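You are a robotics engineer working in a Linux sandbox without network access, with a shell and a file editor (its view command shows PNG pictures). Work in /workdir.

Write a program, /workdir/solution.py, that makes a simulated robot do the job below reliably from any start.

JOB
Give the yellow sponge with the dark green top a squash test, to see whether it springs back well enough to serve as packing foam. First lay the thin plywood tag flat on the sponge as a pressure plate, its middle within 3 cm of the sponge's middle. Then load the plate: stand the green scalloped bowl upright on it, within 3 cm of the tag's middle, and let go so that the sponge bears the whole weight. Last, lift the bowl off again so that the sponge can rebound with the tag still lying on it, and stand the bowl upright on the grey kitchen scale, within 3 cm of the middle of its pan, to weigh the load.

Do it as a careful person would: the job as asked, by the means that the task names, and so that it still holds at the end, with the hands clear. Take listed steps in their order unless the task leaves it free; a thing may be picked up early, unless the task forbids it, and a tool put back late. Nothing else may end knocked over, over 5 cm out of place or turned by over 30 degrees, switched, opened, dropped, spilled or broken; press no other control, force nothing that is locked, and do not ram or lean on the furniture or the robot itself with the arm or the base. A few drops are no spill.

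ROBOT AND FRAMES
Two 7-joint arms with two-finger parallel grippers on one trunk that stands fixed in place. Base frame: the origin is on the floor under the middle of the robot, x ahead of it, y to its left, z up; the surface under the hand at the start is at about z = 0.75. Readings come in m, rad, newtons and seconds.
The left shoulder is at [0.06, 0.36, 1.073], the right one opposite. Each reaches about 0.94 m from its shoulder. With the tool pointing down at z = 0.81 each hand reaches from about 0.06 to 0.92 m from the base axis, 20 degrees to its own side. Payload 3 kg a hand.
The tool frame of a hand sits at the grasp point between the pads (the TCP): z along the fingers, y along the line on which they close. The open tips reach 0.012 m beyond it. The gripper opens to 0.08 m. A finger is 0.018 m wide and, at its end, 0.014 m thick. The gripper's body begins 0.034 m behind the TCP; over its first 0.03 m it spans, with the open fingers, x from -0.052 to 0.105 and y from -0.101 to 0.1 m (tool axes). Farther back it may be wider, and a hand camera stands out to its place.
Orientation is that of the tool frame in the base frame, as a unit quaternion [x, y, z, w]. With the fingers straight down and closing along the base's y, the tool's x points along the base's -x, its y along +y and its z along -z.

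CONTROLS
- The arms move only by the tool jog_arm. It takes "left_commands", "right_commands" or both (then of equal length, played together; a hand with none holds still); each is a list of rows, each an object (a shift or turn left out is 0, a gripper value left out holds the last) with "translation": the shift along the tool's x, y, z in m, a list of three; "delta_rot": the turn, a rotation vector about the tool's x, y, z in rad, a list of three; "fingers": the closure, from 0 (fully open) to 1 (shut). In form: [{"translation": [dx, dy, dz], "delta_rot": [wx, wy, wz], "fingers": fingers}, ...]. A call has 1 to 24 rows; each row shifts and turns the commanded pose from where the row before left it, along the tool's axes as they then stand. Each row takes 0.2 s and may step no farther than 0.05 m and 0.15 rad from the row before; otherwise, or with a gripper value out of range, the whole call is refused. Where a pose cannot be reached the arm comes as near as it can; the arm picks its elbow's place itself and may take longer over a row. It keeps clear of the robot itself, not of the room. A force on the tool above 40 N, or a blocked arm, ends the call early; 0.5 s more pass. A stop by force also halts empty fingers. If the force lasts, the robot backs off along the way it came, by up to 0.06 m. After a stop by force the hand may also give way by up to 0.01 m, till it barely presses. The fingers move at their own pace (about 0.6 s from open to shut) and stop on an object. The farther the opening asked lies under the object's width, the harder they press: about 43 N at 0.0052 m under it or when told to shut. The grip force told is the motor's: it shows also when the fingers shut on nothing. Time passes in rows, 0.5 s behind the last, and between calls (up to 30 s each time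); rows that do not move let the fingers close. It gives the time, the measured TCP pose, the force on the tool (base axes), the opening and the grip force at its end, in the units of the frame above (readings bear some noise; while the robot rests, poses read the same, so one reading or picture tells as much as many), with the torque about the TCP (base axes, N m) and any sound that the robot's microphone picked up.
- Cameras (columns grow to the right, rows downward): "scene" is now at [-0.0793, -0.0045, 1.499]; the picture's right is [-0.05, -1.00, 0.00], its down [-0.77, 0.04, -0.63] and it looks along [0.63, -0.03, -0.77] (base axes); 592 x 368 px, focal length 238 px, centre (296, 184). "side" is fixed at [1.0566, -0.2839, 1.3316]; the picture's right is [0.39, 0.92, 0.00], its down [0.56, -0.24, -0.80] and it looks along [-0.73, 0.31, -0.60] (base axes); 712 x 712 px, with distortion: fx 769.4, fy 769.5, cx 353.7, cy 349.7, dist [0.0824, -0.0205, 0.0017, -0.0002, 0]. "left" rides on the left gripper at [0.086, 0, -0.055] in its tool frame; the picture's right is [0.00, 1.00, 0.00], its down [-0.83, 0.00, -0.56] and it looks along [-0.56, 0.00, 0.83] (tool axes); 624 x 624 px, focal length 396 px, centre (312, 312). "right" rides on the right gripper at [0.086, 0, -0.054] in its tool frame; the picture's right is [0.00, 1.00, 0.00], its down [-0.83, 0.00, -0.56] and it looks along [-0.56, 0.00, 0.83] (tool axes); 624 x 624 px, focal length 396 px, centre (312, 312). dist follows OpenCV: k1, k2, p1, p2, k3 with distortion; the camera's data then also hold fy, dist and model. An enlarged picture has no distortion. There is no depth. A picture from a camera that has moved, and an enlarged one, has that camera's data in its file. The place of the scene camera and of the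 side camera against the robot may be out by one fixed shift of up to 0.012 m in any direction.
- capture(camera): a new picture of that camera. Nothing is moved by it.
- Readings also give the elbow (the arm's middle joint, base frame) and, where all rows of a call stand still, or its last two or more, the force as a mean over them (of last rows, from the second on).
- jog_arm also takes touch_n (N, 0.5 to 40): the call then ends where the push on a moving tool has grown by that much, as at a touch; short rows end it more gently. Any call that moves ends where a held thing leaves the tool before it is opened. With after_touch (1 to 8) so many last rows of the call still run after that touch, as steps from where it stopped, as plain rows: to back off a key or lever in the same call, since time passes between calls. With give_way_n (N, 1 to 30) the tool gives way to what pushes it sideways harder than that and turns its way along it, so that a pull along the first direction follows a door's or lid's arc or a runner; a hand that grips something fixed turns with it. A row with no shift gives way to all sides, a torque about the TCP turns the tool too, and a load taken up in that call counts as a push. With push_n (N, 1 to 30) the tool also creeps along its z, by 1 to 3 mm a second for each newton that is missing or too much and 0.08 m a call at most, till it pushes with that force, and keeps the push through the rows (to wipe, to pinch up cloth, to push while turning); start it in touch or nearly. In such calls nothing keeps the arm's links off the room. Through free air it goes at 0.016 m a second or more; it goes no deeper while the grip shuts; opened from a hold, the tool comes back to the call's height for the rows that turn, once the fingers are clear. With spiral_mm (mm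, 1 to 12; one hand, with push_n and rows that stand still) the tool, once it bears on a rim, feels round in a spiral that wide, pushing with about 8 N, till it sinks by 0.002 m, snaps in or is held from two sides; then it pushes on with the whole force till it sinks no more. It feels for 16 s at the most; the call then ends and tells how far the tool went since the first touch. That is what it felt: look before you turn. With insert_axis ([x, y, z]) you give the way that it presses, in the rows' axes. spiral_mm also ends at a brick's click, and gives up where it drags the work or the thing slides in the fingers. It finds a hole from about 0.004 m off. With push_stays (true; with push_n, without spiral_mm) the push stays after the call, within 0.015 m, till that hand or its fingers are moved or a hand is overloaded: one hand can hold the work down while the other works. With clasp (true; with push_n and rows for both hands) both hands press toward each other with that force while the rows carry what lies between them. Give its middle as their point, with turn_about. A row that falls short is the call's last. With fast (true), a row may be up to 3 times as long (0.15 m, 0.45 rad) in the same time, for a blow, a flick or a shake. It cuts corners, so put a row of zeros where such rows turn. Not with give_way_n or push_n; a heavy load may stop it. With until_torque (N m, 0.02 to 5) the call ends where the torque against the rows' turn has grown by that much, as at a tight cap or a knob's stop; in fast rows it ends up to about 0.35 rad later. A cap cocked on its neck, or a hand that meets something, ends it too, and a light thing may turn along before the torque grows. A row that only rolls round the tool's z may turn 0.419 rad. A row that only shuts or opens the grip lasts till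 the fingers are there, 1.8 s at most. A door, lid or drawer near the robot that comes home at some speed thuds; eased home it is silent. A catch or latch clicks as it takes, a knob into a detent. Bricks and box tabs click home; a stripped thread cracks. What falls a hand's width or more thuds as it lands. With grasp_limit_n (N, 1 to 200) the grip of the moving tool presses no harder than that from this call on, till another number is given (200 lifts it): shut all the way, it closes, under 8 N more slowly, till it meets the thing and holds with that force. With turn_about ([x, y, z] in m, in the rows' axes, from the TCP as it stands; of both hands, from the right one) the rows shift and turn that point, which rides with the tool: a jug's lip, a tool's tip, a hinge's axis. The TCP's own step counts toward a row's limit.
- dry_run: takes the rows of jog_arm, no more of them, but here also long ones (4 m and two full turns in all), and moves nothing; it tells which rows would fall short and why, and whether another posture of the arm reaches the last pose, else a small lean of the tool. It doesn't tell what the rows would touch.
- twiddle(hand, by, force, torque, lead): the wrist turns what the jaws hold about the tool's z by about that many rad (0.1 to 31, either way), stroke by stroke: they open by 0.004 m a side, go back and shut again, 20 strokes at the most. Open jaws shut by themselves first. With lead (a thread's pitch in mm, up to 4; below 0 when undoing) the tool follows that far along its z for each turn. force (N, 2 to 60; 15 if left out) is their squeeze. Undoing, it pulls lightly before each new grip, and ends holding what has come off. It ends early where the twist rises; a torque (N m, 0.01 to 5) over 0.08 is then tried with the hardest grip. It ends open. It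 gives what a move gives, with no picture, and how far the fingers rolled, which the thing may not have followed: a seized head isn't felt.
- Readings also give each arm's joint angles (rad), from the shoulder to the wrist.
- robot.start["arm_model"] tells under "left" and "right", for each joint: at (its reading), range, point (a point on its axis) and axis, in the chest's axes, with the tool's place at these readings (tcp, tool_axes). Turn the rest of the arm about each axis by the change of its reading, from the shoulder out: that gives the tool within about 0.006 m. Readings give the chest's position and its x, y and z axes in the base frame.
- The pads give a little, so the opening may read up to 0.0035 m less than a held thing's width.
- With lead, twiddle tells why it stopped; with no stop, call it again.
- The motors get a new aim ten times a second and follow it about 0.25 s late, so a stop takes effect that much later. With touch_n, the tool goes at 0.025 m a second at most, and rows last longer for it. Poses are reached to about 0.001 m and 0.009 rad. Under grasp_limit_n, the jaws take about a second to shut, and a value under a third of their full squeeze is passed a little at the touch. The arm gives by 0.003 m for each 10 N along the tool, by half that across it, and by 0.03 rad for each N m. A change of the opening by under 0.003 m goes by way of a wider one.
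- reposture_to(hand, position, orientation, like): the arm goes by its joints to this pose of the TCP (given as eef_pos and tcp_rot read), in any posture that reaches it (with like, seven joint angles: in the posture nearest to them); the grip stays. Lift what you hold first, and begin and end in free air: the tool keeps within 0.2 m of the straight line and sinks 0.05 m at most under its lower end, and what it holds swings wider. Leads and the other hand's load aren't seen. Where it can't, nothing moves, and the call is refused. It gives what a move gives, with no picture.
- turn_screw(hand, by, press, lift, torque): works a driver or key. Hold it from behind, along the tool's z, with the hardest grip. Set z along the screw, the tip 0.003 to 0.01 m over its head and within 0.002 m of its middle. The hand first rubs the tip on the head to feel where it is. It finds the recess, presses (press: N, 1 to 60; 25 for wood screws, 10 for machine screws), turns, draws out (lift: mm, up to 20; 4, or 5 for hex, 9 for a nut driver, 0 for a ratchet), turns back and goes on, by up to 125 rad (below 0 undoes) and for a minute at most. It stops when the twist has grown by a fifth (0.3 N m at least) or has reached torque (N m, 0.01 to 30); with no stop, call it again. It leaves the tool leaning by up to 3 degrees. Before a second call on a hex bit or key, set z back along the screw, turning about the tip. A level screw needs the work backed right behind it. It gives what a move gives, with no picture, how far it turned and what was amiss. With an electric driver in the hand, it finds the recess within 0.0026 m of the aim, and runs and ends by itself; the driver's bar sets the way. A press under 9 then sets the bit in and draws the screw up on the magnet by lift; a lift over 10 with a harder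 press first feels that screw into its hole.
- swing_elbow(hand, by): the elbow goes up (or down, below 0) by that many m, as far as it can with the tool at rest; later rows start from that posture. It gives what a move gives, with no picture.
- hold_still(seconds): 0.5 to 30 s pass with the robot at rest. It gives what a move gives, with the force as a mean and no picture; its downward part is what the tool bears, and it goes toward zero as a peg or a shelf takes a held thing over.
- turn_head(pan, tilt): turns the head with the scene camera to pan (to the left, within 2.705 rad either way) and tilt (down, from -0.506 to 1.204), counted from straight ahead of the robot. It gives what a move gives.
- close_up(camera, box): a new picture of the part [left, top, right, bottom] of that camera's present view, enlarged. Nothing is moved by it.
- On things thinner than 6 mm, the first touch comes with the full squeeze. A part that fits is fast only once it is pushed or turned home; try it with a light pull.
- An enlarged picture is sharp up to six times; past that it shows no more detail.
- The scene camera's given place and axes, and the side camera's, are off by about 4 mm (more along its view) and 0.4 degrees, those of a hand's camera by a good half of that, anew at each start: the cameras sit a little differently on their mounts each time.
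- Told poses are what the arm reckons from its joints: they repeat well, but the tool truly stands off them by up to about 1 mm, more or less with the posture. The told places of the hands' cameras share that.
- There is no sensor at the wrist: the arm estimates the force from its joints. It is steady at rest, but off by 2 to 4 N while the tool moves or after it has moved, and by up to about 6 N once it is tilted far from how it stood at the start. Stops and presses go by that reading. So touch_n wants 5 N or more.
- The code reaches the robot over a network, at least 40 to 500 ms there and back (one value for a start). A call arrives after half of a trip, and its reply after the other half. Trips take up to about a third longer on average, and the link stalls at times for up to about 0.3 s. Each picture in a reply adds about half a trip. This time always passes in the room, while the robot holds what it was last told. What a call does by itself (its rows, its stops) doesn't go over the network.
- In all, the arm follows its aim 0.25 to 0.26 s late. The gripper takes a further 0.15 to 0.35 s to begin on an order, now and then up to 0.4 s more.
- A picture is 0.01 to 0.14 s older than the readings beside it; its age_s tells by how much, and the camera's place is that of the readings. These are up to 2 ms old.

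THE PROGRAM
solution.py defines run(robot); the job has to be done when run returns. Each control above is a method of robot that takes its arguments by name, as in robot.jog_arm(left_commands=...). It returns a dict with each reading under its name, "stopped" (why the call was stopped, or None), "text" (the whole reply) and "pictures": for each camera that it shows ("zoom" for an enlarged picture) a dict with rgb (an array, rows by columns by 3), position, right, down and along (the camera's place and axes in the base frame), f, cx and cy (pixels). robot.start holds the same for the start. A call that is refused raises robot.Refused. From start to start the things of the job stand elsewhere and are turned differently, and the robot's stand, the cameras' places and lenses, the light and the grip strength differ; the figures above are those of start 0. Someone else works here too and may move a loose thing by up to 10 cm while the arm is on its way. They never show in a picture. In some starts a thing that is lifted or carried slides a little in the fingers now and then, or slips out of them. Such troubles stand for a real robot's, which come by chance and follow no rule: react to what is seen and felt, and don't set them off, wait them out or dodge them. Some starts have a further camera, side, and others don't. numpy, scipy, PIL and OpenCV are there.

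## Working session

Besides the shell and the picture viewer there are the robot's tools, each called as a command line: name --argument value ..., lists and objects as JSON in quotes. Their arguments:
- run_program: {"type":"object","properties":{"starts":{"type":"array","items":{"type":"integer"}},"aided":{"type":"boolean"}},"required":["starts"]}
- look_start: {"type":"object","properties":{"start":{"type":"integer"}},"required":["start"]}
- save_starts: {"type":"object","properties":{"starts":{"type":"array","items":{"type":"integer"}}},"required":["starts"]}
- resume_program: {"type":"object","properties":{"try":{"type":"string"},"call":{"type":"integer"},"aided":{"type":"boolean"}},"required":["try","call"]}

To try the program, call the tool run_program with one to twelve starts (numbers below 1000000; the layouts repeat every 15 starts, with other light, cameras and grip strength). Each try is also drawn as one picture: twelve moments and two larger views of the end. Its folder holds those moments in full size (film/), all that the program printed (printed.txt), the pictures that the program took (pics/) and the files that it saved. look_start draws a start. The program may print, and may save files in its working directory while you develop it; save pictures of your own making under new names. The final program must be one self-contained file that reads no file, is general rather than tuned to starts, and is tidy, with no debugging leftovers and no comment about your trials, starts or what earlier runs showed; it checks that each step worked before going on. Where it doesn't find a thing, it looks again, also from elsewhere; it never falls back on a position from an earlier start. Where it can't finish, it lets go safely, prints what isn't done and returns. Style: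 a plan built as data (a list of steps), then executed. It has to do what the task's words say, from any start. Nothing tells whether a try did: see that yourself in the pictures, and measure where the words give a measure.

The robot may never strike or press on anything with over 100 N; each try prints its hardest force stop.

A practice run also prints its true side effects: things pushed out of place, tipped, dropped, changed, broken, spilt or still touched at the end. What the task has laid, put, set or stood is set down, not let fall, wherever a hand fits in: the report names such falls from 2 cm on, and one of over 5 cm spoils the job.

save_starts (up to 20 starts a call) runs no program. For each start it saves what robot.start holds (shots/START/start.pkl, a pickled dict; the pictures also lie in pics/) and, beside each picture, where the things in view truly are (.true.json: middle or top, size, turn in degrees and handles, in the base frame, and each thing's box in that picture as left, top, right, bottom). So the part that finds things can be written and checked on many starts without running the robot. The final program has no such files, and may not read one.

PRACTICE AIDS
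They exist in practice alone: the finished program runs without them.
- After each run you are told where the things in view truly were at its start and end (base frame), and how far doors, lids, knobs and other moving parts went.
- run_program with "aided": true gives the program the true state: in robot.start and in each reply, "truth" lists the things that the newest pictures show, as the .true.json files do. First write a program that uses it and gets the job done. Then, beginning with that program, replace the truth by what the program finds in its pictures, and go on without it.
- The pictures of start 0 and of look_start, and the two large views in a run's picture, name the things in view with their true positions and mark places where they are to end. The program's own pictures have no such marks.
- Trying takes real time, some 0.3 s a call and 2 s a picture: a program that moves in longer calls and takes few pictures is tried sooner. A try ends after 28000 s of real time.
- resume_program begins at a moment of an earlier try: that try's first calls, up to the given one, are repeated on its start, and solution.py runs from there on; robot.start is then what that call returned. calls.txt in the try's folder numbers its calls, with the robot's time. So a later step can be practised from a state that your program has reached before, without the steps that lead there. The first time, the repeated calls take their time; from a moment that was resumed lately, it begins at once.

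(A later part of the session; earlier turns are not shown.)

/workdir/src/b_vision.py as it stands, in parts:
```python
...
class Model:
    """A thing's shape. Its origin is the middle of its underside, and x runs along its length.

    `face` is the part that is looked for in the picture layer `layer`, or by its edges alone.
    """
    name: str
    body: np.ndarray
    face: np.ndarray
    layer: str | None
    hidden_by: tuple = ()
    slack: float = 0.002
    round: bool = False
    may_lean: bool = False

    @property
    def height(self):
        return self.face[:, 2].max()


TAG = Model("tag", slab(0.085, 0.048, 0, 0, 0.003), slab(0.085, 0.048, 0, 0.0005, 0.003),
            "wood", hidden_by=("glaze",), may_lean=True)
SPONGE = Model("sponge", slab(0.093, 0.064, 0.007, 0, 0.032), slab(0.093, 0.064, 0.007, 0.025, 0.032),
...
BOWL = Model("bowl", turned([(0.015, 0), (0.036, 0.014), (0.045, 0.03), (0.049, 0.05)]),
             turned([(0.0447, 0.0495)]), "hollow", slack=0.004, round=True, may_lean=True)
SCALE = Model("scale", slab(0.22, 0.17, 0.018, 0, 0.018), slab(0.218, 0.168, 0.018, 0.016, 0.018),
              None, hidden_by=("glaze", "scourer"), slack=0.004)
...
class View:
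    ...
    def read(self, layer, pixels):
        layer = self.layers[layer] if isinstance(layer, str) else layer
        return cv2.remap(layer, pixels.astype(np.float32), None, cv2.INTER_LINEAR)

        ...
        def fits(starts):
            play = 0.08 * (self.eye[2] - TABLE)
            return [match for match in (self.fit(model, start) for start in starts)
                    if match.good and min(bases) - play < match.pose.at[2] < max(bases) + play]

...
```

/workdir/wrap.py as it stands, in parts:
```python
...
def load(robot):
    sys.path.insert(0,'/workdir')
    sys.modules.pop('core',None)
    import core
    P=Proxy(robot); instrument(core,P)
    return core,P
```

```bash
cd /workdir && cat src/c_room.py src/d_arm.py
```

```text
# ---------------------------------------------------------------- room for the hand

TALL = 0.26
LEVELS = np.arange(0, 0.11, 0.004)


def disc(size):
    return cv2.getStructuringElement(cv2.MORPH_ELLIPSE, (size, size))


def clutter_heights(view, places):
    """For each cell of the table, how high something other than the job's things may stand there.

    One picture tells no heights, so all that is bulky counts as tall, and all that is thin as flat.
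    Cells in front of the table's edge get a negative height.
    """
    light, tint = view.layers["light"], view.layers["tint"]
    sharp = np.abs(light - cv2.GaussianBlur(light, (0, 0), 1.5)) > 0.035
    beside_edge = cv2.dilate(sharp.astype(np.uint8), disc(15)) > 0
    busy = (sharp | (tint > 0.2) | (beside_edge & (light < -0.42))).astype(np.uint8)
    busy = cv2.morphologyEx(busy, cv2.MORPH_CLOSE, disc(5))
    bare = cv2.morphologyEx(1 - busy, cv2.MORPH_OPEN, disc(11)).astype(np.float32)
    for model, pose in places.items():
        hull = cv2.convexHull(view.pixels(pose.place(model.body)).astype(np.int32))
        cv2.fillConvexPoly(bare, hull, 1)
        cv2.polylines(bare, [hull], True, 1, 15)
    taken = (view.read(bare, view.pixels(grid_at(TABLE))) < 0.5).astype(np.uint8)
    pale = view.read("light", view.pixels(grid_at(TABLE))) > -0.3
    front_edge = np.argmax((pale & (taken == 0)).mean(1) > 0.3)
    taken[:front_edge + 3] = 0
    bulky = cv2.dilate(cv2.morphologyEx(taken, cv2.MORPH_OPEN, disc(9)), disc(3))
    heights = np.maximum(bulky * TALL, cv2.morphologyEx(taken, cv2.MORPH_OPEN, disc(3)) * 0.01)
    heights[:front_edge + 3] = -TABLE
    return heights


def cells_of(points):
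    cells = np.round((points[:, :2] - GRID[0, 0]) / CELL).astype(np.int32)
    return np.clip(cells, 0, np.array(GRID.shape[:2], np.int32) - 1)


class Room:
    """The free space over the table, between the clutter and the given things."""

    def __init__(self, clutter, places):
        self.table = clutter >= 0
        heights = np.maximum(clutter, 0).astype(np.float32)
        for model, pose in places.items():
            body = pose.place(model.body)
            patch = np.zeros_like(heights)
            cv2.fillConvexPoly(patch, cv2.convexHull(cells_of(body)[:, ::-1].copy()),
                               body[:, 2].max() - TABLE)
            heights = np.maximum(heights, patch)
        self.low_things = cv2.dilate(heights * (heights < TALL / 2), disc(7))
        self.distances = np.ones((len(LEVELS), *heights.shape), np.float32)
        for index, level in enumerate(LEVELS):
            taken = (heights > max(level - 0.002, 0.005)).astype(np.uint8)
            outside, inside = (cv2.distanceTransform(part, cv2.DIST_L2, 3) for part in (1 - taken, taken))
            self.distances[index] = np.minimum((outside - inside - 0.5) * CELL, 1.0)

    def around(self, points):
        """How far the points are, sideways, from anything that reaches up to their height."""
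        level = np.clip((points[:, 2] - TABLE) // LEVELS[1], 0, len(LEVELS) - 1).astype(int)
        return float(self.distances[(level, *cells_of(points).T)].min())

    def from_tall(self, points):
        return float(self.distances[(-1, *cells_of(points).T)].min())

    def squeeze(self, start, goal):
        """How much nearer than is wanted the hand comes to something tall between two aims."""
        hand = hand_points(OPEN)
        rooms = [self.from_tall(aim.pose.place(hand)) for aim in [start] + start.way_to(goal, 0.04, 0.3)]
        return max(0.0, min(0.015, rooms[0], rooms[-1]) - min(rooms))

    def over_table(self, points):
        return bool(self.table[tuple(cells_of(points).T)].all())

    def top_under(self, points):
        return TABLE + float(self.low_things[tuple(cells_of(points).T)].max())


def hand_points(gap):
    """Points on the outside of the hand, in its tool frame."""
    def sheet(xs, ys, z):
        return [(x, y, z) for x in np.linspace(*xs) for y in np.linspace(*ys)]

    points = (sheet((-0.03, 0.03, 4), (-0.101, 0.101, 13), -0.036)
              + sheet((-0.052, 0.105, 10), (-0.026, 0.026, 4), -0.034)
              + sheet((-0.055, 0.055, 5), (-0.055, 0.055, 5), -0.10))
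    for side in (-1, 1):
        for z, thickness in ((0.012, 0.014), (-0.005, 0.018), (-0.02, 0.026)):
            points += sheet((-0.009, 0.009, 2), (side * gap / 2, side * (gap / 2 + thickness), 2), z)
    return np.array(points)


# ---------------------------------------------------------------- the arms

class Setback(Exception):
    """Something didn't go as meant; the step can be tried again."""


POINTING_DOWN = np.diag([-1.0, 1.0, -1.0])
TIP = 0.012
OPEN = 0.08


@dataclass(frozen=True, eq=False)
class Aim:
    """A pose of the tool: its heading, and its roll and pitch away from pointing straight down."""
    at: np.ndarray
    yaw: float
    roll: float = 0.0
    pitch: float = 0.0

    @staticmethod
    def of(pose, near):
        """The aim for this pose of the tool, with its heading within half a turn of `near`."""
        yaw, roll, pitch = Rotation.from_matrix(pose.axes @ POINTING_DOWN).as_euler("ZXY")
        return Aim(pose.at, near + (yaw - near + np.pi) % (2 * np.pi) - np.pi, -roll, pitch)

    @property
    def angles(self):
        return np.array([self.yaw, self.roll, self.pitch])

    @property
    def pose(self):
        return Pose(self.at, Rotation.from_euler("ZXY", self.angles * [1, -1, 1]).as_matrix() @ POINTING_DOWN)

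    def shifted(self, by):
        return replace(self, at=self.at + by)

    def raised(self, by):
        return self.shifted(by * UP)

    def at_height(self, z):
        return self.raised(z - self.at[2])

    def backed(self, by):
        return self.shifted(-by * self.pose.axes[:, 2])

    def is_near(self, other):
        return apart(self.at, other.at) < 0.035 and np.abs(self.angles - other.angles).max() < 0.3

    def way_to(self, goal, step, turn):
        """Evenly spaced aims up to the goal."""
        shift, swing = goal.at - self.at, goal.angles - self.angles
        count = max(1, int(np.ceil(max(np.linalg.norm(shift) / step, np.linalg.norm(swing) / turn))))
        return [Aim(self.at + shift * share, *(self.angles + swing * share))
                for share in np.arange(1, count + 1) / count]


class Arm:
    """One arm. `readings` is shared by both arms and always holds the newest ones."""
    YAW_RANGE = 2.5

    def __init__(self, robot, readings, side):
        self.robot, self.readings, self.side = robot, readings, side
        self.sign = 1 if side == "left" else -1
        self.shoulder = np.array([0.06, 0.36 * self.sign])
        self.rest = Aim(np.array([0.46, 0.44 * self.sign, TABLE + 0.38]), 0.0)
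        self.unreached = []

    @property
    def gap(self):
        return self.readings[self.side + "_finger_gap"]

    @property
    def aim(self):
        at = np.array(self.readings[self.side + "_eef_pos"])
        axes = Rotation.from_quat(self.readings[self.side + "_tcp_rot"]).as_matrix()
        return Aim.of(Pose(at, axes), self.easy_yaw(at))

    def easy_yaw(self, at):
        """The heading at which the wrist is in the middle of its range."""
        x, y = at[:2] - self.shoulder
        return np.arctan2(y, x) - self.sign * np.pi / 4

    def yaws(self, at, start, step):
        """The headings start + n * step that the wrist allows at this place."""
        easy = self.easy_yaw(at)
        first, last = ((easy + way * self.YAW_RANGE - start) / step for way in (-1, 1))
        return start + step * np.arange(np.ceil(first), np.floor(last) + 1)

    def strain(self, aim):
        """Grows as the wrist twists, leans or nears the other arm, and where the arm fell short before."""
        stretch = apart(aim.backed(0.21).at, self.shoulder)
        to_other = apart(aim.backed(0.3).at, self.shoulder * [1, -1])
        return ((aim.yaw - self.easy_yaw(aim.at)) ** 2 / 8 + 10 * (aim.roll ** 2 + aim.pitch ** 2)
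                + 20 * max(0.0, stretch - 0.72) + 40 * max(0.0, 0.3 - to_other)
                + 5 * sum(aim.is_near(other) for other in self.unreached))

    def rows(self, aims, step, turn):
        way = [self.aim]
        for aim in aims:
            way += way[-1].way_to(aim, step, turn)
        poses = [aim.pose for aim in way]
        return [{"translation": ((after.at - before.at) @ before.axes).tolist(),
                 "delta_rot": Rotation.from_matrix(before.axes.T @ after.axes).as_rotvec().tolist()}
                for before, after in zip(poses, poses[1:])]

    def jog(self, rows, **options):
        """Plays the rows; returns why they were stopped, or None."""
        for first in range(0, len(rows), 24):
            self.readings.update(self.robot.jog_arm(**{self.side + "_commands": rows[first:first + 24]},
                                                    **options))
            if self.readings["stopped"]:
                return self.readings["stopped"]
        return None

    def move(self, *aims, step=0.04, gap=None):
        """Goes through the aims in free air and makes sure of arriving."""
        rows = self.rows(aims, step, 0.14)
        if gap is not None:
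            rows[0]["fingers"] = 1 - gap / OPEN
        stopped = self.jog(rows)
        if not stopped and np.linalg.norm(self.aim.at - aims[-1].at) > 0.004:
            stopped = self.jog(self.rows(aims[-1:], step, 0.14))
        if stopped:
            raise Setback(stopped)
        if np.linalg.norm(self.aim.at - aims[-1].at) > 0.008 or not self.aim.is_near(aims[-1]):
            self.unreached.append(aims[-1])
            raise Setback("the hand fell short of its aim")

    def feel(self, aim, step):
        """Goes slowly toward the aim; returns whether something was touched on the way."""
        return bool(self.jog(self.rows([aim], step, 0.05), touch_n=5))

    def land(self, aim):
        """Like `feel`, onto a hard surface at about the aim's height."""
        return self.feel(aim.raised(0.003), 0.003) or self.feel(aim.raised(-0.005), 0.0005)

    def set_gap(self, gap, **options):
        self.jog([{"fingers": 1 - gap / OPEN}], **options)

    def reaches(self, *aims):
        reply = self.robot.dry_run(**{self.side + "_commands": self.rows(aims, 0.5, 1.5)})
        return "every row is in reach" in reply["text"]

    def park(self):
        here = self.aim
        if np.linalg.norm(here.at - self.rest.at) > 0.01:
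            self.move(here.at_height(max(here.at[2], TRANSIT + 0.03)), self.rest)
```

```bash
cd /workdir && sed -n 1,330p src/e_job.py
```

```text
# ---------------------------------------------------------------- the job

TRANSIT = TABLE + TALL + 0.03
HOVER = 0.13
NEAR = 0.05
TOLERANCE = 0.018
LEANING = 0.17
RESTS_ON = {SCALE: (), SPONGE: (), TAG: (SPONGE, SCALE), BOWL: (TAG, SPONGE, SCALE)}
BASES = {SCALE: (TABLE,), SPONGE: (TABLE,),
         TAG: (TABLE, TABLE + SCALE.height, TABLE + SPONGE.height),
         BOWL: (TABLE, TABLE + SCALE.height, TABLE + SPONGE.height + TAG.height)}


@dataclass(frozen=True)
class Hold:
    """A way to hold a thing: the TCP's offset from it along the hand's heading, and the grip."""
    offset: tuple
    roll: float
    opening: float
    force: float
    gaps: tuple
    drawback: float = 0.0

    def aim(self, pose, yaw):
        """Where the tool has to be for the thing at this pose, which may lean."""
        lean = Rotation.from_rotvec(np.cross(UP, pose.axes[:, 2]) / np.sinc(pose.tilt / np.pi)).as_matrix()
        tool = Aim(Pose.level(0, 0, 0, yaw).place(self.offset), yaw, self.roll).pose
        return Aim.of(Pose(pose.at + lean @ tool.at, lean @ tool.axes), yaw)

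    def origin(self, aim):
        """Where the held thing is when the tool is at this aim."""
        return Pose.level(*Pose.level(*aim.at, aim.yaw).place(-np.array(self.offset)), aim.yaw)

    def grips(self, gap):
        return self.gaps[0] < gap < self.gaps[1]


HOLDS = {
    TAG: [Hold((shift, 0, TIP + 0.0006), 0.0, opening, 25, (0.042, 0.051), 40 * abs(shift) + (opening < 0.07))
          for opening in (0.072, 0.06) for shift in (0, -0.012, 0.012, -0.024, 0.024)],
    BOWL: [Hold((0, side * 0.043, 0.043), side * 0.21, 0.036, 200, (0.0012, 0.012)) for side in (1, -1)],
}


@dataclass(frozen=True)
class Stance:
    """The hand at a thing's place: its aim, the room around it, and how awkward that is."""
    aim: Aim
    yaw: float
    room: float
    cost: float


@dataclass(frozen=True)
class Move:
    """How a thing is taken and put down."""
    model: Model
    hold: Hold
    take: Stance
    put: Stance


class Job:
    """The robot, what it knows of the things, and what it can do with them."""

    def __init__(self, robot):
        self.robot = robot
        self.readings = dict(robot.start)
        self.arms = [Arm(robot, self.readings, side) for side in ("left", "right")]
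        self.places = {}
        self.clutter = np.zeros(GRID.shape[:2], np.float32)
        self.load = None
        self.touch_offset = 0.0
        self.failed_grips = 0

    # ------------------------------------------------------------ looking

    def beneath(self, model, at):
        """The things that this one would rest on at this place."""
        return [base for base, pose in self.places.items() if base in RESTS_ON[model]
                and (np.abs((at - pose.at) @ pose.axes)[:2] < base.body.max(0)[:2]).all()]

    def ground(self, model, at):
        return max([TABLE] + [self.places[base].at[2] + base.height for base in self.beneath(model, at)])

    def cluttered(self, pose):
        return self.clutter[tuple(cells_of(pose.at[None])[0])] > TALL / 2

    def locate(self, view, model, anywhere=True):
        """Looks for the thing in the view and notes its place; returns whether it was seen."""
        last = self.places.get(model)
        matches = [match for match in view.find(model, BASES[model], last, anywhere)
                   if last is None or apart(match.pose.at, last.at) < (0.13 if self.cluttered(match.pose) else 0.35)]
        if not matches:
            return False
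        fitted = matches[0].pose
        distance = np.linalg.norm(fitted.at - view.eye)

        def misfit(pose):
            unsupported = abs(self.ground(model, pose.at) - pose.at[2]) > 0.005
            return abs(pose.at[2] - fitted.at[2]) + 0.08 * distance * unsupported

        if distance < 0.3 and matches[0].in_view > 0.6 and fitted.tilt > LEANING:
            self.places[model] = fitted
        else:
            self.places[model] = min((view.settle(model, fitted, base) for base in BASES[model]), key=misfit)
        return True

    def look(self, *wanted):
        """Looks with the hand camera; returns whether all the wanted things were seen."""
        view = View(self.robot.capture(camera=self.arm.side)["pictures"][self.arm.side])
        view.hide_fingers(self.arm.aim.pose, self.arm.gap)
        hidden = []
        if self.load:
            held = self.load.model
            view.hide(self.load.hold.origin(self.arm.aim).place(held.body * [1.1, 1.05, 1] - 0.002 * UP), 4)
            hidden.append(held)
        if BOWL in self.places and BOWL not in hidden:
            hidden += self.beneath(BOWL, self.places[BOWL].at)
        seen = {model for model in RESTS_ON
                if (model in wanted or model in self.places and model not in hidden)
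                and self.locate(view, model, anywhere=model in wanted)}
        return seen.issuperset(wanted)

    def overview(self):
        """The table as the head sees it, with the arms out of the way."""
        self.clear_hands()
        self.readings.update(self.robot.turn_head(pan=0.0, tilt=0.9))
        picture = self.robot.capture(camera="scene")["pictures"]["scene"]
        corners = View(picture).pixels(np.array([[x, y, TABLE] for x in (0.22, 0.85) for y in (-0.45, 0.45)]))
        box = np.clip([corners.min(0), corners.max(0)], 0, picture["rgb"].shape[1::-1])
        zoom = self.robot.close_up(camera="scene", box=box.astype(int).ravel().tolist())
        return View(zoom["pictures"]["zoom"])

    def search(self, *wanted):
        """Looks for the things with the head, and then with the hand from several places."""
        view = self.overview()
        missing = [model for model in wanted if not self.locate(view, model)]
        for x, y, yaw in ((0.50, 0.15, 0.0), (0.50, -0.12, -0.6), (0.38, 0.0, -1.6), (0.62, 0.05, -1.6)):
            if missing:
                self.travel(Aim(np.array([x, self.arm.sign * y, TRANSIT]), self.arm.sign * yaw, pitch=0.3), OPEN)
                missing = [model for model in missing if not self.look(model)]
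        if missing:
            raise Setback("can't see the " + ", the ".join(model.name for model in missing))
        return view

    def survey(self, *things):
        self.clutter = clutter_heights(self.search(*things), self.places)

    def knows(self, *things):
        return all(model in self.places for model in things)

    def spot_on(self, base):
        """Where a thing's underside belongs on this base."""
        pose = self.places[base]
        return Pose.level(*pose.place([MIDDLE_TO_PAN if base is SCALE else 0, 0, base.height]), pose.yaw)

    def rests_on(self, model, base):
        pose, spot = self.places[model], self.spot_on(base).at
        return pose.tilt < LEANING and apart(pose.at, spot) < TOLERANCE and abs(pose.at[2] - spot[2]) < 0.008

    # ------------------------------------------------------------ choosing grips and ways

    def room_without(self, *models):
        return Room(self.clutter, {model: pose for model, pose in self.places.items() if model not in models})

    def room_for(self, model, pose):
        return self.room_without(model, *self.beneath(model, pose.at))

    def moves(self, arm, model, spot):
        """The ways for this arm to take the thing and put it at the spot, the best first."""
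        pose, now = self.places[model], arm.aim
        room, room_at_spot = self.room_for(model, pose), self.room_for(model, spot)
        take_step, put_step = (np.pi / 12, np.pi / 12) if model.round else (np.pi, np.pi / 4)

        def stances(hold, space, place, step):
            hand = hand_points(hold.opening)
            for yaw in arm.yaws(place.at, 0 if model.round else place.yaw, step):
                aim = hold.aim(place, yaw)
                free = min(space.around(aim.pose.place(hand)),
                           space.from_tall(aim.backed(HOVER).pose.place(hand)) + 0.01)
                cramped = 150 * max(0.0, 0.03 - free) + 20 * (free < 0.004)
                askew = 0 if model.round else abs(np.sin(yaw - place.yaw))
                yield Stance(aim, yaw, free, cramped + 1.5 * askew + arm.strain(aim))

        def cost(move):
            take, put = move.take, move.put
            effort = 0.5 * abs(put.yaw - take.yaw) + 0.3 * abs(take.yaw - now.yaw) + abs(take.aim.roll - now.roll)
            return take.cost + put.cost + move.hold.drawback + effort

        moves = [Move(model, hold, take, put) for hold in HOLDS[model] for take, put in
                 product(stances(hold, room, pose, take_step), stances(hold, room_at_spot, spot, put_step))]
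        return sorted(sorted(moves, key=cost)[:20],
                      key=lambda move: cost(move) + 300 * room.squeeze(move.take.aim, move.put.aim))

    def choose(self, model, spot):
        """The best way within reach; changes to the other arm where the present one has none."""
        for arm in sorted(self.arms, key=lambda arm: arm is not self.arm):
            for move in self.moves(arm, model, spot)[:8]:
                take, put = move.take.aim, move.put.aim
                if arm.reaches(take.backed(HOVER), take, put, put.backed(HOVER)):
                    if arm is not self.arm:
                        self.arm.park()
                        self.arm = arm
                    return move
        self.clear_hands()
        raise Setback(f"no arm reaches both the {model.name} and its place")

    def travel(self, goal, gap):
        """Takes the empty hand to a raised aim, over the top of the clutter where that is in the way."""
        here = self.arm.aim
        if here.is_near(goal):
            self.arm.move(goal, gap=gap)
        elif here.at[2] < TRANSIT - 0.01 and self.room_without().squeeze(here, goal) < 0.004:
            self.arm.move(here.at_height(max(here.at[2], goal.at[2])), goal, gap=gap)
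        else:
            self.arm.move(here.at_height(max(here.at[2], TRANSIT)), goal.at_height(TRANSIT), goal, gap=gap)

    # ------------------------------------------------------------ sliding the tag into the open

    def tag_is_caught(self, move):
        """Whether the tag leans, or lies on the table with too little room for the hand."""
        pose = self.places[TAG]
        cramped = move.take.room < 0.004 + 0.008 * self.failed_grips
        return pose.tilt > LEANING or cramped and pose.at[2] < TABLE + 0.005

    def best_slide(self, spot):
        """The shift that takes the tag to free room, and the hand's heading for a touch at this spot."""
        pose, room = self.places[TAG], self.room_without(TAG)
        hold, shut = HOLDS[TAG][0], hand_points(0.0)
        opened, downhill = hand_points(hold.opening), pose.axes[:, 2] * [1, 1, 0]
        slides = []
        for length, heading in product((0.025, 0.04, 0.06, 0.08), np.radians(np.arange(0, 360, 30))):
            shift = Pose.level(0, 0, 0, heading).place([length, 0, 0])
            way = [Pose.level(*(pose.at + share * shift)[:2], TABLE, pose.yaw) for share in (0.5, 1)]
            if not room.over_table(way[-1].place(TAG.body)):
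                continue
            for_tag = np.mean([min(0.012, room.around(step.place(TAG.body))) for step in way])
            for_grip = max(room.around(hold.aim(way[-1], yaw).pose.place(opened))
                           for yaw in self.arm.yaws(way[-1].at, pose.yaw, np.pi))
            for yaw in self.arm.yaws(spot, pose.yaw, np.pi / 6):
                aims = [Aim(spot + share * shift, yaw).at_height(TABLE + TAG.height + TIP) for share in (0, 0.5, 1)]
                for_hand = min(room.around(aim.pose.place(shut)) for aim in aims)
                effort = 0.1 * length + 0.008 * self.arm.strain(aims[0]) + 0.001 * abs(yaw - self.arm.aim.yaw)
                merit = 3 * for_tag + min(for_grip, 0.025) + 2 * min(for_hand, 0.02) + downhill @ shift
                slides.append((merit - effort, shift, yaw))
        if not slides:
            raise Setback("there is no room to slide the tag")
        return max(slides, key=lambda slide: slide[0])[1:]

    def slide_tag(self):
        """Slides the tag under the shut fingertips: by its middle, or by its low edge where it leans."""
        before = self.places[TAG]
        corners = before.place(TAG.face)
        spot = 0.1 * before.at + 0.9 * corners[corners[:, 2] < corners[:, 2].min() + 0.007].mean(0)
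        shift, yaw = self.best_slide(spot)
        touch = Aim(spot, yaw).at_height(TABLE + TAG.height + TIP)
        self.travel(touch.raised(HOVER), 0.0)
        self.arm.move(touch.raised(0.055))
        if not self.look(TAG) or np.linalg.norm(self.places[TAG].at - before.at) > 0.012:
            raise Setback("the tag has moved")
        self.arm.move(touch.raised(0.02 + before.at[2] - TABLE))
        if not self.arm.land(touch):
            raise Setback("the fingertips didn't meet the tag")
        self.arm.jog(self.arm.rows([self.arm.aim.shifted(shift)], 0.004, 0.1), push_n=7)
        self.places[TAG] = Pose.level(*(before.at + shift)[:2], TABLE, before.yaw)
        self.failed_grips = 0
        self.draw_back()

    # ------------------------------------------------------------ taking and putting

    def approach(self, model, spot):
        """Brings the open hand over the thing and chooses the grip from what is seen there."""
        move = self.choose(model, spot)
        for _ in range(5):
            self.travel(move.take.aim.backed(HOVER), move.hold.opening)
            if not self.look(model):
                self.search(model)
                raise Setback(f"the {model.name} wasn't where it had been")
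            move = self.choose(model, spot)
            if model is TAG and self.tag_is_caught(move):
                self.slide_tag()
                move = self.choose(model, spot)
            elif self.arm.aim.is_near(move.take.aim.backed(HOVER)):
                return move
        raise Setback(f"the {model.name} offers no grip")

    def take(self, move):
        """Closes the fingers on the thing, once a look from close by agrees on its place."""
        model, hold, before = move.model, move.hold, self.places[move.model]
        self.arm.move(move.take.aim.backed(HOVER - 0.02), move.take.aim.backed(NEAR), gap=hold.opening)
        if not self.look(model) or np.linalg.norm(self.places[model].at - before.at) > 0.009:
            raise Setback(f"the {model.name} has moved")
        grip = hold.aim(self.places[model], move.take.yaw)
        if self.reach_down_to_tag(grip) if model is TAG else self.reach_down_to_rim(grip):
            self.arm.set_gap(0.0, grasp_limit_n=hold.force)
        if not hold.grips(self.arm.gap):
            self.failed_grips += 1
            self.arm.set_gap(min(OPEN, max(hold.opening, self.arm.gap + 0.012)))
            raise Setback(f"the fingers didn't get hold of the {model.name}")
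        self.load, self.failed_grips = move, 0

    def reach_down_to_tag(self, grip):
        """Brings the fingertips just clear of the surface that the tag lies on; returns whether they got there."""
        self.arm.move(grip.raised(0.018), step=0.02)
        on_table = self.places[TAG].at[2] < TABLE + 0.005
        if self.arm.land(grip) if on_table else self.arm.feel(grip.raised(0.004), 0.004):
            height = self.arm.aim.at[2] - grip.at[2]
            if height > 0.004:
                return False
            self.touch_offset = height
        spare = 0.0003 if on_table else max(0.0, 0.0012 - 0.0006 * self.failed_grips)
        self.arm.move(grip.raised(self.touch_offset + spare), step=0.002)
        return True

    def reach_down_to_rim(self, grip):
        """Brings the fingers astride the bowl's rim; returns whether they got there."""
        self.arm.move(grip.backed(0.028), step=0.02)
        return not self.arm.feel(grip, 0.004) or np.linalg.norm(self.arm.aim.at - grip.at) < 0.004

    def check_load(self):
        """Raises a setback, and notes where to look for the thing, if it has left the fingers."""
        model, hold = self.load.model, self.load.hold
        if not hold.grips(self.arm.gap) or "left the tool" in (self.readings["stopped"] or ""):
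            below = hold.origin(self.arm.aim)
            self.places[model] = Pose.level(*below.at[:2], self.ground(model, below.at), below.yaw)
            self.load = None
            raise Setback(f"the {model.name} slipped out of the fingers")
```

```bash
cd /workdir && sed -n 331,800p src/e_job.py
```

```text
    def carry(self, aim):
        try:
            self.arm.move(aim, step=0.025)
        finally:
            self.check_load()

    def carry_to(self, goal):
        """Carries the load to a raised aim, a little above whatever lies on the way."""
        model, hold, here = self.load.model, self.load.hold, self.arm.aim
        shadow = np.vstack([hold.origin(aim).place(model.body) for aim in [here] + here.way_to(goal, 0.02, 0.3)])
        height = max(here.at[2], self.room_without(model).top_under(shadow) + 0.022 + hold.offset[2])
        if height > here.at[2] + 0.002:
            self.carry(here.at_height(height))
        self.carry(goal.at_height(max(height, goal.at[2])))
        if height > goal.at[2] + 0.005:
            self.carry(goal)

    def bring_over(self, base):
        """Carries the load over the base, till a look from there agrees on the base's place."""
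        for height in (0.055 if self.load.model is TAG else 0.04, 0.10, 0.10):
            spot = self.spot_on(base)
            self.carry_to(self.load.hold.aim(spot, self.load.put.yaw).raised(height))
            if self.look(base) and apart(spot.at, self.spot_on(base).at) < 0.025:
                return
        self.set_aside()
        self.search(base)
        raise Setback(f"the {base.name} wasn't where it had been")

    def put(self, aim):
        """Lowers the load onto its base and lets go."""
        if self.load.model is TAG:
            self.carry(aim.raised(0.012))
            touched = self.arm.feel(aim.raised(self.touch_offset + 0.0015), 0.002)
            self.check_load()
            if touched:
                self.carry(self.arm.aim.raised(0.002))
        else:
            self.carry(aim.raised(0.025))
            self.lower_bowl(aim)
        self.let_go(aim)

    def lower_bowl(self, aim):
        """Lowers the bowl till it stands. A soft base may give way without being felt."""
        last = np.inf
        for _ in range(4):
            far = self.arm.aim.at[2] > aim.at[2] + 0.009
            touched = far and self.arm.feel(aim.raised(0.007), 0.003) or self.arm.feel(aim.raised(-0.004), 0.0015)
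            self.check_load()
            height = self.arm.aim.at[2] - aim.at[2]
            if not touched or height < 0.002 or last - height < 0.002:
                return
            last = height

    def let_go(self, aim):
        model, hold = self.load.model, self.load.hold
        self.arm.set_gap(0.06 if model is TAG else 0.032)
        self.places[model], self.load = hold.origin(aim), None
        self.draw_back()

    def draw_back(self):
        here = self.arm.aim
        distance = TABLE + HOVER + (0.07 if abs(here.roll) > 0.1 else 0.035) - here.at[2]
        if distance > 0.02:
            self.arm.move(here.backed(0.01), here.backed(0.03), here.backed(max(distance, 0.04)), step=0.025)

    def set_aside(self):
        """Puts the load down on a free part of the table, near where it was taken."""
        model, hold, taken = self.load.model, self.load.hold, self.load.take
        room, hand = self.room_without(model), hand_points(hold.opening)

        def merit(spot):
            aim = hold.aim(spot, taken.yaw)
            free = min(room.around(spot.place(model.body * [1, 1, 0])), room.around(aim.pose.place(hand)) + 0.03)
            return min(free, 0.06) - 0.1 * apart(aim.at, taken.aim.at) - 0.01 * self.arm.strain(aim)

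        spots = [Pose.level(*at, TABLE, taken.yaw) for at in GRID[::6, ::6].reshape(-1, 2)
                 if apart(at, taken.aim.at) < 0.25]
        spot = max((spot for spot in spots if room.over_table(spot.place(1.5 * model.body))), key=merit)
        self.carry_to(hold.aim(spot, taken.yaw).raised(0.03))
        self.put(hold.aim(spot, taken.yaw))

    def set_down(self):
        """Lowers the load onto whatever is under it and lets go."""
        self.arm.feel(self.arm.aim.at_height(TABLE + self.load.hold.offset[2] - 0.003), 0.003)
        self.let_go(self.arm.aim)

    # ------------------------------------------------------------ the actions of the plan

    def transfer(self, model, base):
        """Takes the thing, puts it on the middle of the base and looks at the outcome."""
        move = self.approach(model, self.spot_on(base))
        self.take(move)
        self.bring_over(base)
        if base is TAG and not self.rests_on(TAG, SPONGE):
            raise Setback("the tag has left the middle of the sponge")
        self.put(move.hold.aim(self.spot_on(base), move.put.yaw))
        if not self.look(model):
            self.search(model)

    def leave_loaded(self, model, base):
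        """Keeps the hand off while the base bears the thing, then sees that it still stands."""
        self.readings.update(self.robot.hold_still(seconds=3))
        if not self.look(model):
            self.search(model)

    def inspect(self, model, base):
        """Looks at the thing and its base from above."""
        self.travel(self.moves(self.arm, model, self.spot_on(base))[0].put.aim.backed(HOVER), OPEN)
        if not self.look(base, model):
            self.search(base, model)

    def clear_hands(self):
        for arm in self.arms:
            arm.park()

    def hands_clear(self):
        return self.load is None and all(arm.aim.at[2] > TRANSIT for arm in self.arms)


# ---------------------------------------------------------------- the plan

@dataclass(frozen=True)
class Step:
    """An action and the check of its result, both on `things`. It builds on the steps in `needs`."""
    title: str
    action: Callable
    check: Callable
    things: tuple = ()
    needs: tuple = ()
    tries: int = 4


FIND = Step("find the four things", Job.survey, Job.knows, (SCALE, SPONGE, TAG, BOWL))
LAY = Step("lay the tag on the sponge", Job.transfer, Job.rests_on, (TAG, SPONGE), tries=20)
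LOAD = Step("stand the bowl on the tag", Job.transfer, Job.rests_on, (BOWL, TAG), (LAY,), tries=14)
BEAR = Step("let the sponge bear the bowl", Job.leave_loaded, Job.rests_on, (BOWL, TAG), (LAY, LOAD))
WEIGH = Step("stand the bowl on the scale", Job.transfer, Job.rests_on, (BOWL, SCALE), tries=14)
INSPECT = Step("see that the tag still lies on the sponge", Job.inspect, Job.rests_on, (TAG, SPONGE), (LAY,))
CLEAR = Step("take the hands clear", Job.clear_hands, Job.hands_clear)
PLAN = [FIND, LAY, LOAD, BEAR, WEIGH, INSPECT, CLEAR]


def attempt(job, action, *things):
    """Runs an action; returns whether it came to its end."""
    try:
        action(job, *things)
        return True
    except (Setback, job.robot.Refused) as reason:
        print("setback:", reason)
        return False


def recover(job):
    """Puts down what the hand still holds and draws the hand back."""
    for way in (Job.set_aside, Job.set_down):
        if job.load:
            attempt(job, way)
    attempt(job, Job.draw_back)


def run(robot):
    job, tries, index = Job(robot), Counter(), 0
    while index < len(PLAN) and tries[index] < PLAN[index].tries:
        step = PLAN[index]
        tries[index] += 1
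        if attempt(job, step.action, *step.things) and step.check(job, *step.things):
            print("done:", step.title)
            index += 1
        else:
            recover(job)
            undone = [earlier for earlier in step.needs if not earlier.check(job, *earlier.things)]
            index = PLAN.index(undone[0]) if undone else index
    if index < len(PLAN):
        attempt(job, Job.clear_hands)
        print("not done:", "; ".join(step.title for step in PLAN[index:]
                                     if step is not CLEAR or not job.hands_clear()))
```

```bash
cd /workdir && python3 - <<'E'
import re
p='src/b_vision.py'; s=open(p).read()
s=s.replace('''    may_lean: bool = False
''','''    leans: tuple = ()
''')
s=s.replace('''    `face` is the part that is looked for in the picture layer `layer`, or by its edges alone.
''','''    `face` is the part that is looked for in the picture layer `layer`, or by its edges alone.
    `leans` are turns about its x and y to try where no level pose fits.
''')
s=s.replace('''hidden_by=("glaze",), may_lean=True)''','''hidden_by=("glaze",), leans=((0.8, 0), (-0.8, 0), (0, 0.55), (0, -0.55)))''')
s=s.replace('''slack=0.004, round=True, may_lean=True)''','''slack=0.004, round=True,
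             leans=((0.5, 0), (-0.5, 0), (0, 0.5), (0, -0.5)))''')
open(p,'w').write(s)
E
./build.sh; cat build.sh; cat tl.py; cat wrap.py; cat dev_solution.py drop_solution.py; cat drops.json; cat lg.sh; python3 tl.py 014_start4 TAG 24 75
```

```text
#!/bin/sh
cd /workdir; cat src/*.py > core.py
import pickle,glob,sys,time,numpy as np,core,re
from scipy.spatial.transform import Rotation as Ro
run,name,lo,hi=sys.argv[1],sys.argv[2],int(sys.argv[3]),int(sys.argv[4])
M=getattr(core,name)
for f in sorted(glob.glob(f'runs/{run}/*.pkl')):
    n=int(f[-7:-4])
    if not lo<=n<=hi: continue
    d=pickle.load(open(f,'rb')); k=list(d['pictures'])[0]
    if k=='scene': continue
    v=core.View(d['pictures'][k]); l=d['last']
    if k in('left','right'): v.hide_fingers(core.Pose(np.array(l[k+'_eef_pos']),Ro.from_quat(l[k+'_tcp_rot']).as_matrix()),l[k+'_finger_gap'])
    t=time.time(); ms=v.find(M,core.BASES[M]); 
    print(n,k,'%.1fs'%(time.time()-t),' | '.join('%s t%.0f v%.2f s%.2f'%(m.pose.at.round(3).tolist(),np.degrees(m.pose.tilt),m.in_view,m.support) for m in ms[:2]))
import sys,pickle,time,builtins,traceback,numpy as np
from scipy.spatial.transform import Rotation as Ro
class Proxy:
    def __init__(s,robot,save=True):
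        s.r=robot; s.start=robot.start; s.Refused=robot.Refused; s.f=open('log.txt','w'); s.n=0; s.T={}; s.last=dict(robot.start); s.save=save; s.t=time.process_time(); s.side='left'
    def w(s,*a): s.f.write(' '.join(map(str,a))+'\n'); s.f.flush()
    def __getattr__(s,name):
        fn=getattr(s.r,name)
        def call(**kw):
            cpu=time.process_time()-s.t
            fr=[f.name for f in traceback.extract_stack()[:-1] if f.filename.endswith('core.py') and f.name not in('run','attempt','jog','<genexpr>')]
            rep=fn(**kw); s.n+=1
            if 'left_eef_pos' in rep: s.last=rep
            for t in rep.get('truth') or []: s.T[t['name']]=t
            if 'right_commands' in kw: s.side='right'
            if 'left_commands' in kw: s.side='left'
            l=s.last; h=s.side; p=np.array(l[h+'_eef_pos']); R=Ro.from_quat(l[h+'_tcp_rot']).as_matrix()
            o=f"{s.n:3d} t={l['time_s']:6.1f} cpu={cpu:.2f} {name[:7]} {'/'.join(fr)} {h[0]}{p.round(4).tolist()} yaw={np.degrees(np.arctan2(-R[1,0],-R[0,0])):.0f} gap={l[h+'_finger_gap']:.4f} Fz={l[h+'_wrist_force'][2]}"
            if name=='dry_run' and 'every row is in reach' not in rep['text']: o+=' DRY:'+rep['text'][:200]
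            if name!='dry_run':
              for n in ['plywood gift tag','green scalloped bowl','sponge']:
                t=s.T.get(n)
                if t and 'truth' in rep: o+=f" |{n[-4:]} {t['centre']} {t.get('yaw','')} {t.get('tilt','')}"
            if rep.get('stopped'): o+=' STOP:'+rep['stopped'][:110]
            if rep.get('heard'): o+=' HEARD:'+str(rep['heard'])
            s.w(o)
            if rep.get('pictures') and s.save:
                d={k:v for k,v in rep.items()}; d['last']={k:v for k,v in l.items() if k not in('pictures','truth','arm_model')}; d['where']=fr
                pickle.dump(d,open(f'{s.n:03d}.pkl','wb'))
            s.t=time.process_time()
            return rep
        return call
def instrument(core,P):
    loc=core.Job.locate
    NM={'tag':'plywood gift tag','bowl':'green scalloped bowl','sponge':'sponge','scale':'kitchen scale'}
    def locate(job,view,model,anywhere=True):
        ok=loc(job,view,model,anywhere)
        if ok or anywhere:
            o=f'      see {model.name} {ok}'
            if ok:
                p=job.places[model]; o+=f' {p.at.round(4).tolist()} yaw {np.degrees(p.yaw):.0f} tilt {np.degrees(p.tilt):.0f}'
                t=P.T.get(NM[model.name])
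                if t: 
                    e=np.hypot(*(p.at[:2]-t['centre'][:2]))*1000; o+=f' err {e:.1f}'+(' BIG' if e>8 and view.eye[2]<1.4 else '')
            P.w(o)
        return ok
    core.Job.locate=locate
    ch=core.Job.choose
    def choose(job,*a,**k):
        m=ch(job,*a,**k); P.w('      choose',m.hold.offset,m.hold.opening,'take %.0f put %.0f room %.3f'%(np.degrees(m.take.yaw),np.degrees(m.put.yaw),m.take.room)+' putroom %.3f'%m.put.room); return m
    core.Job.choose=choose
    sl=core.Job.slide_tag
    def slide(job):
        builtins.print('t=%.0f slide'%P.last['time_s']); P.w('## slide'); return sl(job)
    core.Job.slide_tag=slide
    def pr(*a):
        P.w('##',*a)
        if not str(a[0]).startswith('done'): builtins.print('t=%.0f'%P.last['time_s'],*a)
    core.print=pr
def load(robot):
    sys.path.insert(0,'/workdir')
    sys.modules.pop('core',None)
    import core
    P=Proxy(robot); instrument(core,P)
    return core,P
import sys; sys.path.insert(0,'/workdir')
import wrap
def run(robot):
    core,P=wrap.load(robot)
    core.run(P)
import sys; sys.path.insert(0,'/workdir')
import wrap, numpy as np, json, builtins
def run(robot):
    core,P=wrap.load(robot)
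    cfg=json.load(open('/workdir/drops.json'))
    key='%.2f'%abs(robot.start['left_eef_pos'][1]) 
    import os
    n=int(open('/workdir/dropn.txt').read()); open('/workdir/dropn.txt','w').write(str(n+1))
    todo=[list(c) for c in cfg[n%len(cfg)]]
    builtins.print('drops',todo)
    bo=core.Job.bring_over
    def bring(job,base):
        if todo and todo[0][0]==job.load.model.name and todo[0][1]==base.name:
            _,_,dx,dy,dz=todo.pop(0)
            sp=job.spot_on(base); sp=core.Pose.level(*sp.place([dx,dy,dz]),sp.yaw)
            job.carry_to(job.load.hold.aim(sp,job.load.put.yaw))
            job.arm.set_gap(0.06 if job.load.model is core.TAG else 0.03); job.arm.move(job.arm.aim.backed(0.03)); job.arm.set_gap(0)
            job.check_load()
        return bo(job,base)
    core.Job.bring_over=bring
    core.run(P)
[[["tag","sponge",0.05,0.0,0.05],["tag","sponge",0.0,0.038,0.03],["tag","sponge",-0.06,0.01,0.04]],
 [["tag","sponge",0.0,-0.04,0.02],["tag","sponge",0.045,0.03,0.05],["tag","sponge",0.0,0.045,0.02]]]
#!/bin/bash
# lg.sh run from to [width] ; filters a dev log
awk -v a=$2 -v b=$3 '{ if ($2 ~ /^t=/) n=$1; if (n>=a && n<=b) print }' runs/$1/log.txt | grep -v -e dry_run -e "see scale" -e capture | sed -E 's/ [a-z_\/]*\/([a-z_]+\/[a-z_]+) / \1 /; s/cpu=[0-9.]+ //; s/jog_arm //; s/STOP:.*(changed|limit|left the tool).*/STOP \1/; s/ +/ /g; s/([^0-9])0\.([0-9])/\1.\2/g; s/gap=//; s/t= ?[0-9.]+ //' | sed -E "s/\|${5:-bowl}[^|]*//" | cut -c1-${4:-170}
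25 left 0.5s [0.374, -0.04, 0.761] t50 v1.00 s1.00
29 zoom 0.4s 
31 left 0.4s 
33 left 0.5s 
35 left 0.4s 
37 left 0.3s [0.375, -0.035, 0.767] t24 v1.00 s0.95
40 left 0.4s 
44 zoom 0.5s 
46 left 0.5s 
48 left 0.5s 
50 left 0.5s 
53 left 0.5s 
57 zoom 0.4s 
59 left 0.5s 
61 left 0.5s 
63 left 0.4s 
66 left 0.5s [0.374, -0.039, 0.763] t49 v1.00 s1.00
70 zoom 0.5s [0.6, -0.2, 0.787] t15 v1.00 s0.70
73 left 0.3s [0.747, -0.189, 0.797] t9 v1.00 s0.76 | [0.922, -0.121, 0.756] t15 v0.86 s0.75
```

```bash
cd /workdir && cat mont.py | head -30; ./lg.sh 014_start4 20 75 150 | head -90
```

```text
import sys,cv2,numpy as np,os
def mont(files,out,cols=3,w=600):
    ims=[]
    for f in files:
        im=cv2.imread(f); s=w/max(im.shape[:2]); im=cv2.resize(im,None,fx=s,fy=s,interpolation=cv2.INTER_AREA)
        o=np.zeros((w,w,3),np.uint8); o[:im.shape[0],:im.shape[1]]=im[:w,:w]
        cv2.putText(o,os.path.basename(f)[:-4],(5,20),0,.6,(0,0,255),2); ims.append(o)
    while len(ims)%cols: ims.append(np.zeros((w,w,3),np.uint8))
    cv2.imwrite(out,np.vstack([np.hstack(ims[j:j+cols]) for j in range(0,len(ims),cols)]))
if __name__=='__main__':
    mont(sys.argv[4:],sys.argv[1],int(sys.argv[2]),int(sys.argv[3]))
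 20 transfer/move l[.3731, -.038, .8466] yaw=-66 .0602 Fz=-.3 | tag [.373, -.036, .769] 115.0 50 |onge [.333, -.056, .766] 
 21 transfer/set_gap l[.3728, -.038, .8465] yaw=-66 .0000 Fz=-.4 | tag [.373, -.036, .769] 115.0 50 |onge [.333, -.056, .766] 
## setback: the tag slipped out of the fingers
 22 draw_back/move l[.373, -.0377, .9151] yaw=-66 .0000 Fz=-1.9 | tag [.373, -.036, .769] 115.0 50 |onge [.333, -.056, .766] 
 choose (0, 0, .0126) .072 take -66 put -66 room -.035 putroom .141
 24 travel/move l[.3723, -.0383, .8927] yaw=-66 .0726 Fz=-1.0 | tag [.373, -.036, .769] 115.0 50 |onge [.333, -.056, .766] 
 see tag False
 26 park/move l[.4588, .4404, 1.1311] yaw=0 .0726 Fz=-.5 | tag [.373, -.036, .769] 115.0 50 |onge [.333, -.056, .766] 
 27 turn_he search/overview l[.4587, .44, 1.1314] yaw=0 .0726 Fz=-.1 | tag [.373, -.036, .769] 115.0 50 |onge [.333, -.056, .766] 
 29 close_u search/overview l[.4587, .44, 1.1314] yaw=0 .0726 Fz=-.1 | tag [.373, -.036, .769] 115.0 50 |onge [.333, -.056, .766] 
 see tag False
 30 travel/move l[.4999, .1493, 1.0399] yaw=-0 .0800 Fz=1.2 | tag [.373, -.036, .769] 115.0 50 |onge [.333, -.056, .766] 
 see tag False
 see bowl True [.6007, .2124, .75] yaw 8 tilt 0 err .6
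 32 travel/move l[.5006, -.12, 1.0391] yaw=-34 .0800 Fz=-1.2 | tag [.373, -.036, .769] 115.0 50 |onge [.333, -.056, .766] 
 see sponge True [.3341, -.0602, .75] yaw 115 tilt 0 err 4.3
 see tag False
 34 travel/move l[.3793, .0004, 1.0393] yaw=-92 .0800 Fz=-.4 | tag [.373, -.036, .769] 115.0 50 |onge [.333, -.056, .766] 
 see tag False
 36 travel/move l[.6213, .0506, 1.0402] yaw=-91 .0800 Fz=-.6 | tag [.373, -.036, .769] 115.0 50 |onge [.333, -.056, .766] 
 see sponge True [.3232, -.0588, .75] yaw 115 tilt 0 err 10.1 BIG
 see tag True [.3643, -.0407, .75] yaw -65 tilt 0 err 9.9 BIG
 see bowl True [.6027, .2124, .75] yaw 11 tilt 0 err 1.8
## setback: the tag wasn't where it had been
 choose (0, 0, .0126) .072 take -65 put -65 room -.035 putroom .141
 39 travel/move l[.363, -.0412, .8929] yaw=-65 .0720 Fz=.5 | tag [.373, -.036, .769] 115.0 50 |onge [.333, -.056, .766] 
 see tag False
 41 park/move l[.4605, .4401, 1.1288] yaw=0 .0720 Fz=.0 | tag [.373, -.036, .769] 115.0 50 |onge [.333, -.056, .766] 
 42 turn_he search/overview l[.4605, .44, 1.1288] yaw=0 .0720 Fz=-.3 | tag [.373, -.036, .769] 115.0 50 |onge [.333, -.056, .766] 
 44 close_u search/overview l[.4605, .44, 1.1288] yaw=0 .0720 Fz=-.3 | tag [.373, -.036, .769] 115.0 50 |onge [.333, -.056, .766] 
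 see tag False
 45 travel/move l[.4992, .1505, 1.041] yaw=-0 .0800 Fz=.8 | tag [.373, -.036, .769] 115.0 50 |onge [.333, -.056, .766] 
 see sponge True [.326, -.0571, .75] yaw 115 tilt 0 err 7.1
 see tag False
 see bowl True [.6009, .2124, .75] yaw 18 tilt 0 err .6
 47 travel/move l[.4994, -.1204, 1.0393] yaw=-34 .0800 Fz=1.9 | tag [.373, -.036, .769] 115.0 50 |onge [.333, -.056, .766] 
 see sponge True [.3343, -.06, .75] yaw 115 tilt 0 err 4.2
 see tag False
 49 travel/move l[.3803, .0006, 1.0403] yaw=-92 .0800 Fz=-1.0 | tag [.373, -.036, .769] 115.0 50 |onge [.333, -.056, .766] 
 see sponge True [.3341, -.0551, .75] yaw 114 tilt 0 err 1.4
 see tag True [.3704, -.0388, .75] yaw -63 tilt 0 err 3.8
## setback: the tag wasn't where it had been
 choose (0, 0, .0126) .072 take -63 put -66 room -.034 putroom .141
 52 travel/move l[.3697, -.0397, .8927] yaw=-63 .0720 Fz=-.4 | tag [.373, -.036, .769] 115.0 50 |onge [.333, -.056, .766] 
 see tag False
 54 park/move l[.461, .4416, 1.1289] yaw=-0 .0720 Fz=-1.5 | tag [.373, -.036, .769] 115.0 50 |onge [.333, -.056, .766] 
 55 turn_he search/overview l[.4608, .441, 1.1289] yaw=-0 .0720 Fz=-1.7 | tag [.373, -.036, .769] 115.0 50 |onge [.333, -.056, .766] 
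 57 close_u search/overview l[.4608, .441, 1.1289] yaw=-0 .0720 Fz=-1.7 | tag [.373, -.036, .769] 115.0 50 |onge [.333, -.056, .766] 
 see tag False
 58 travel/move l[.5006, .15, 1.0386] yaw=0 .0800 Fz=.4 | tag [.373, -.036, .769] 115.0 50 |onge [.333, -.056, .766] 
 see sponge True [.3259, -.0578, .75] yaw 115 tilt 0 err 7.3
 see tag False
 see bowl True [.6007, .2125, .75] yaw 18 tilt 0 err .6
 60 travel/move l[.4995, -.1196, 1.0394] yaw=-35 .0800 Fz=.3 | tag [.373, -.036, .769] 115.0 50 |onge [.333, -.056, .766] 
 see sponge True [.334, -.0601, .75] yaw 114 tilt 0 err 4.2
 see tag False
 62 travel/move l[.3793, -.0008, 1.0399] yaw=-91 .0800 Fz=-.4 | tag [.373, -.036, .769] 115.0 50 |onge [.333, -.056, .766] 
 see sponge True [.3335, -.0548, .75] yaw 114 tilt 0 err 1.3
 see tag True [.3706, -.0385, .75] yaw -63 tilt 0 err 3.5
## setback: the tag wasn't where it had been
 choose (0, 0, .0126) .072 take -63 put -66 room -.034 putroom .143
 65 travel/move l[.3696, -.0386, .8926] yaw=-63 .0717 Fz=-.5 | tag [.373, -.036, .769] 115.0 50 |onge [.333, -.056, .766] 
 see tag False
 67 park/move l[.4597, .4415, 1.1292] yaw=0 .0717 Fz=.0 | tag [.373, -.036, .769] 115.0 50 |onge [.333, -.056, .766] 
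 68 turn_he search/overview l[.4597, .4414, 1.1292] yaw=0 .0717 Fz=-.2 | tag [.373, -.036, .769] 115.0 50 |onge [.333, -.056, .766] 
 70 close_u search/overview l[.4597, .4414, 1.1292] yaw=0 .0717 Fz=-.2 | tag [.373, -.036, .769] 115.0 50 |onge [.333, -.056, .766] 
 see tag True [.6191, -.205, .768] yaw -2 tilt 0 err 298.5
## setback: the tag wasn't where it had been
 choose (-.012, 0, .0126) .072 take -2 put -66 room .009 putroom .155
 72 travel/move l[.6074, -.2041, .9109] yaw=-2 .0717 Fz=-.6 | tag [.373, -.036, .769] 115.0 50 |onge [.333, -.056, .766] 
 see tag True [.7676, -.1881, .782] yaw 1 tilt 0 err 422.9 BIG
```

```bash
cd /workdir && python3 - <<'E'
import pickle,cv2,numpy as np
ims=[]
for n in (25,40,53):
    d=pickle.load(open(f'runs/014_start4/{n:03d}.pkl','rb')); ims.append(d['pictures']['left']['rgb'][...,::-1])
cv2.imwrite('v/a.png',cv2.resize(np.hstack(ims),None,fx=0.7,fy=0.7,interpolation=cv2.INTER_AREA))
E
```

```text
(no output)
```

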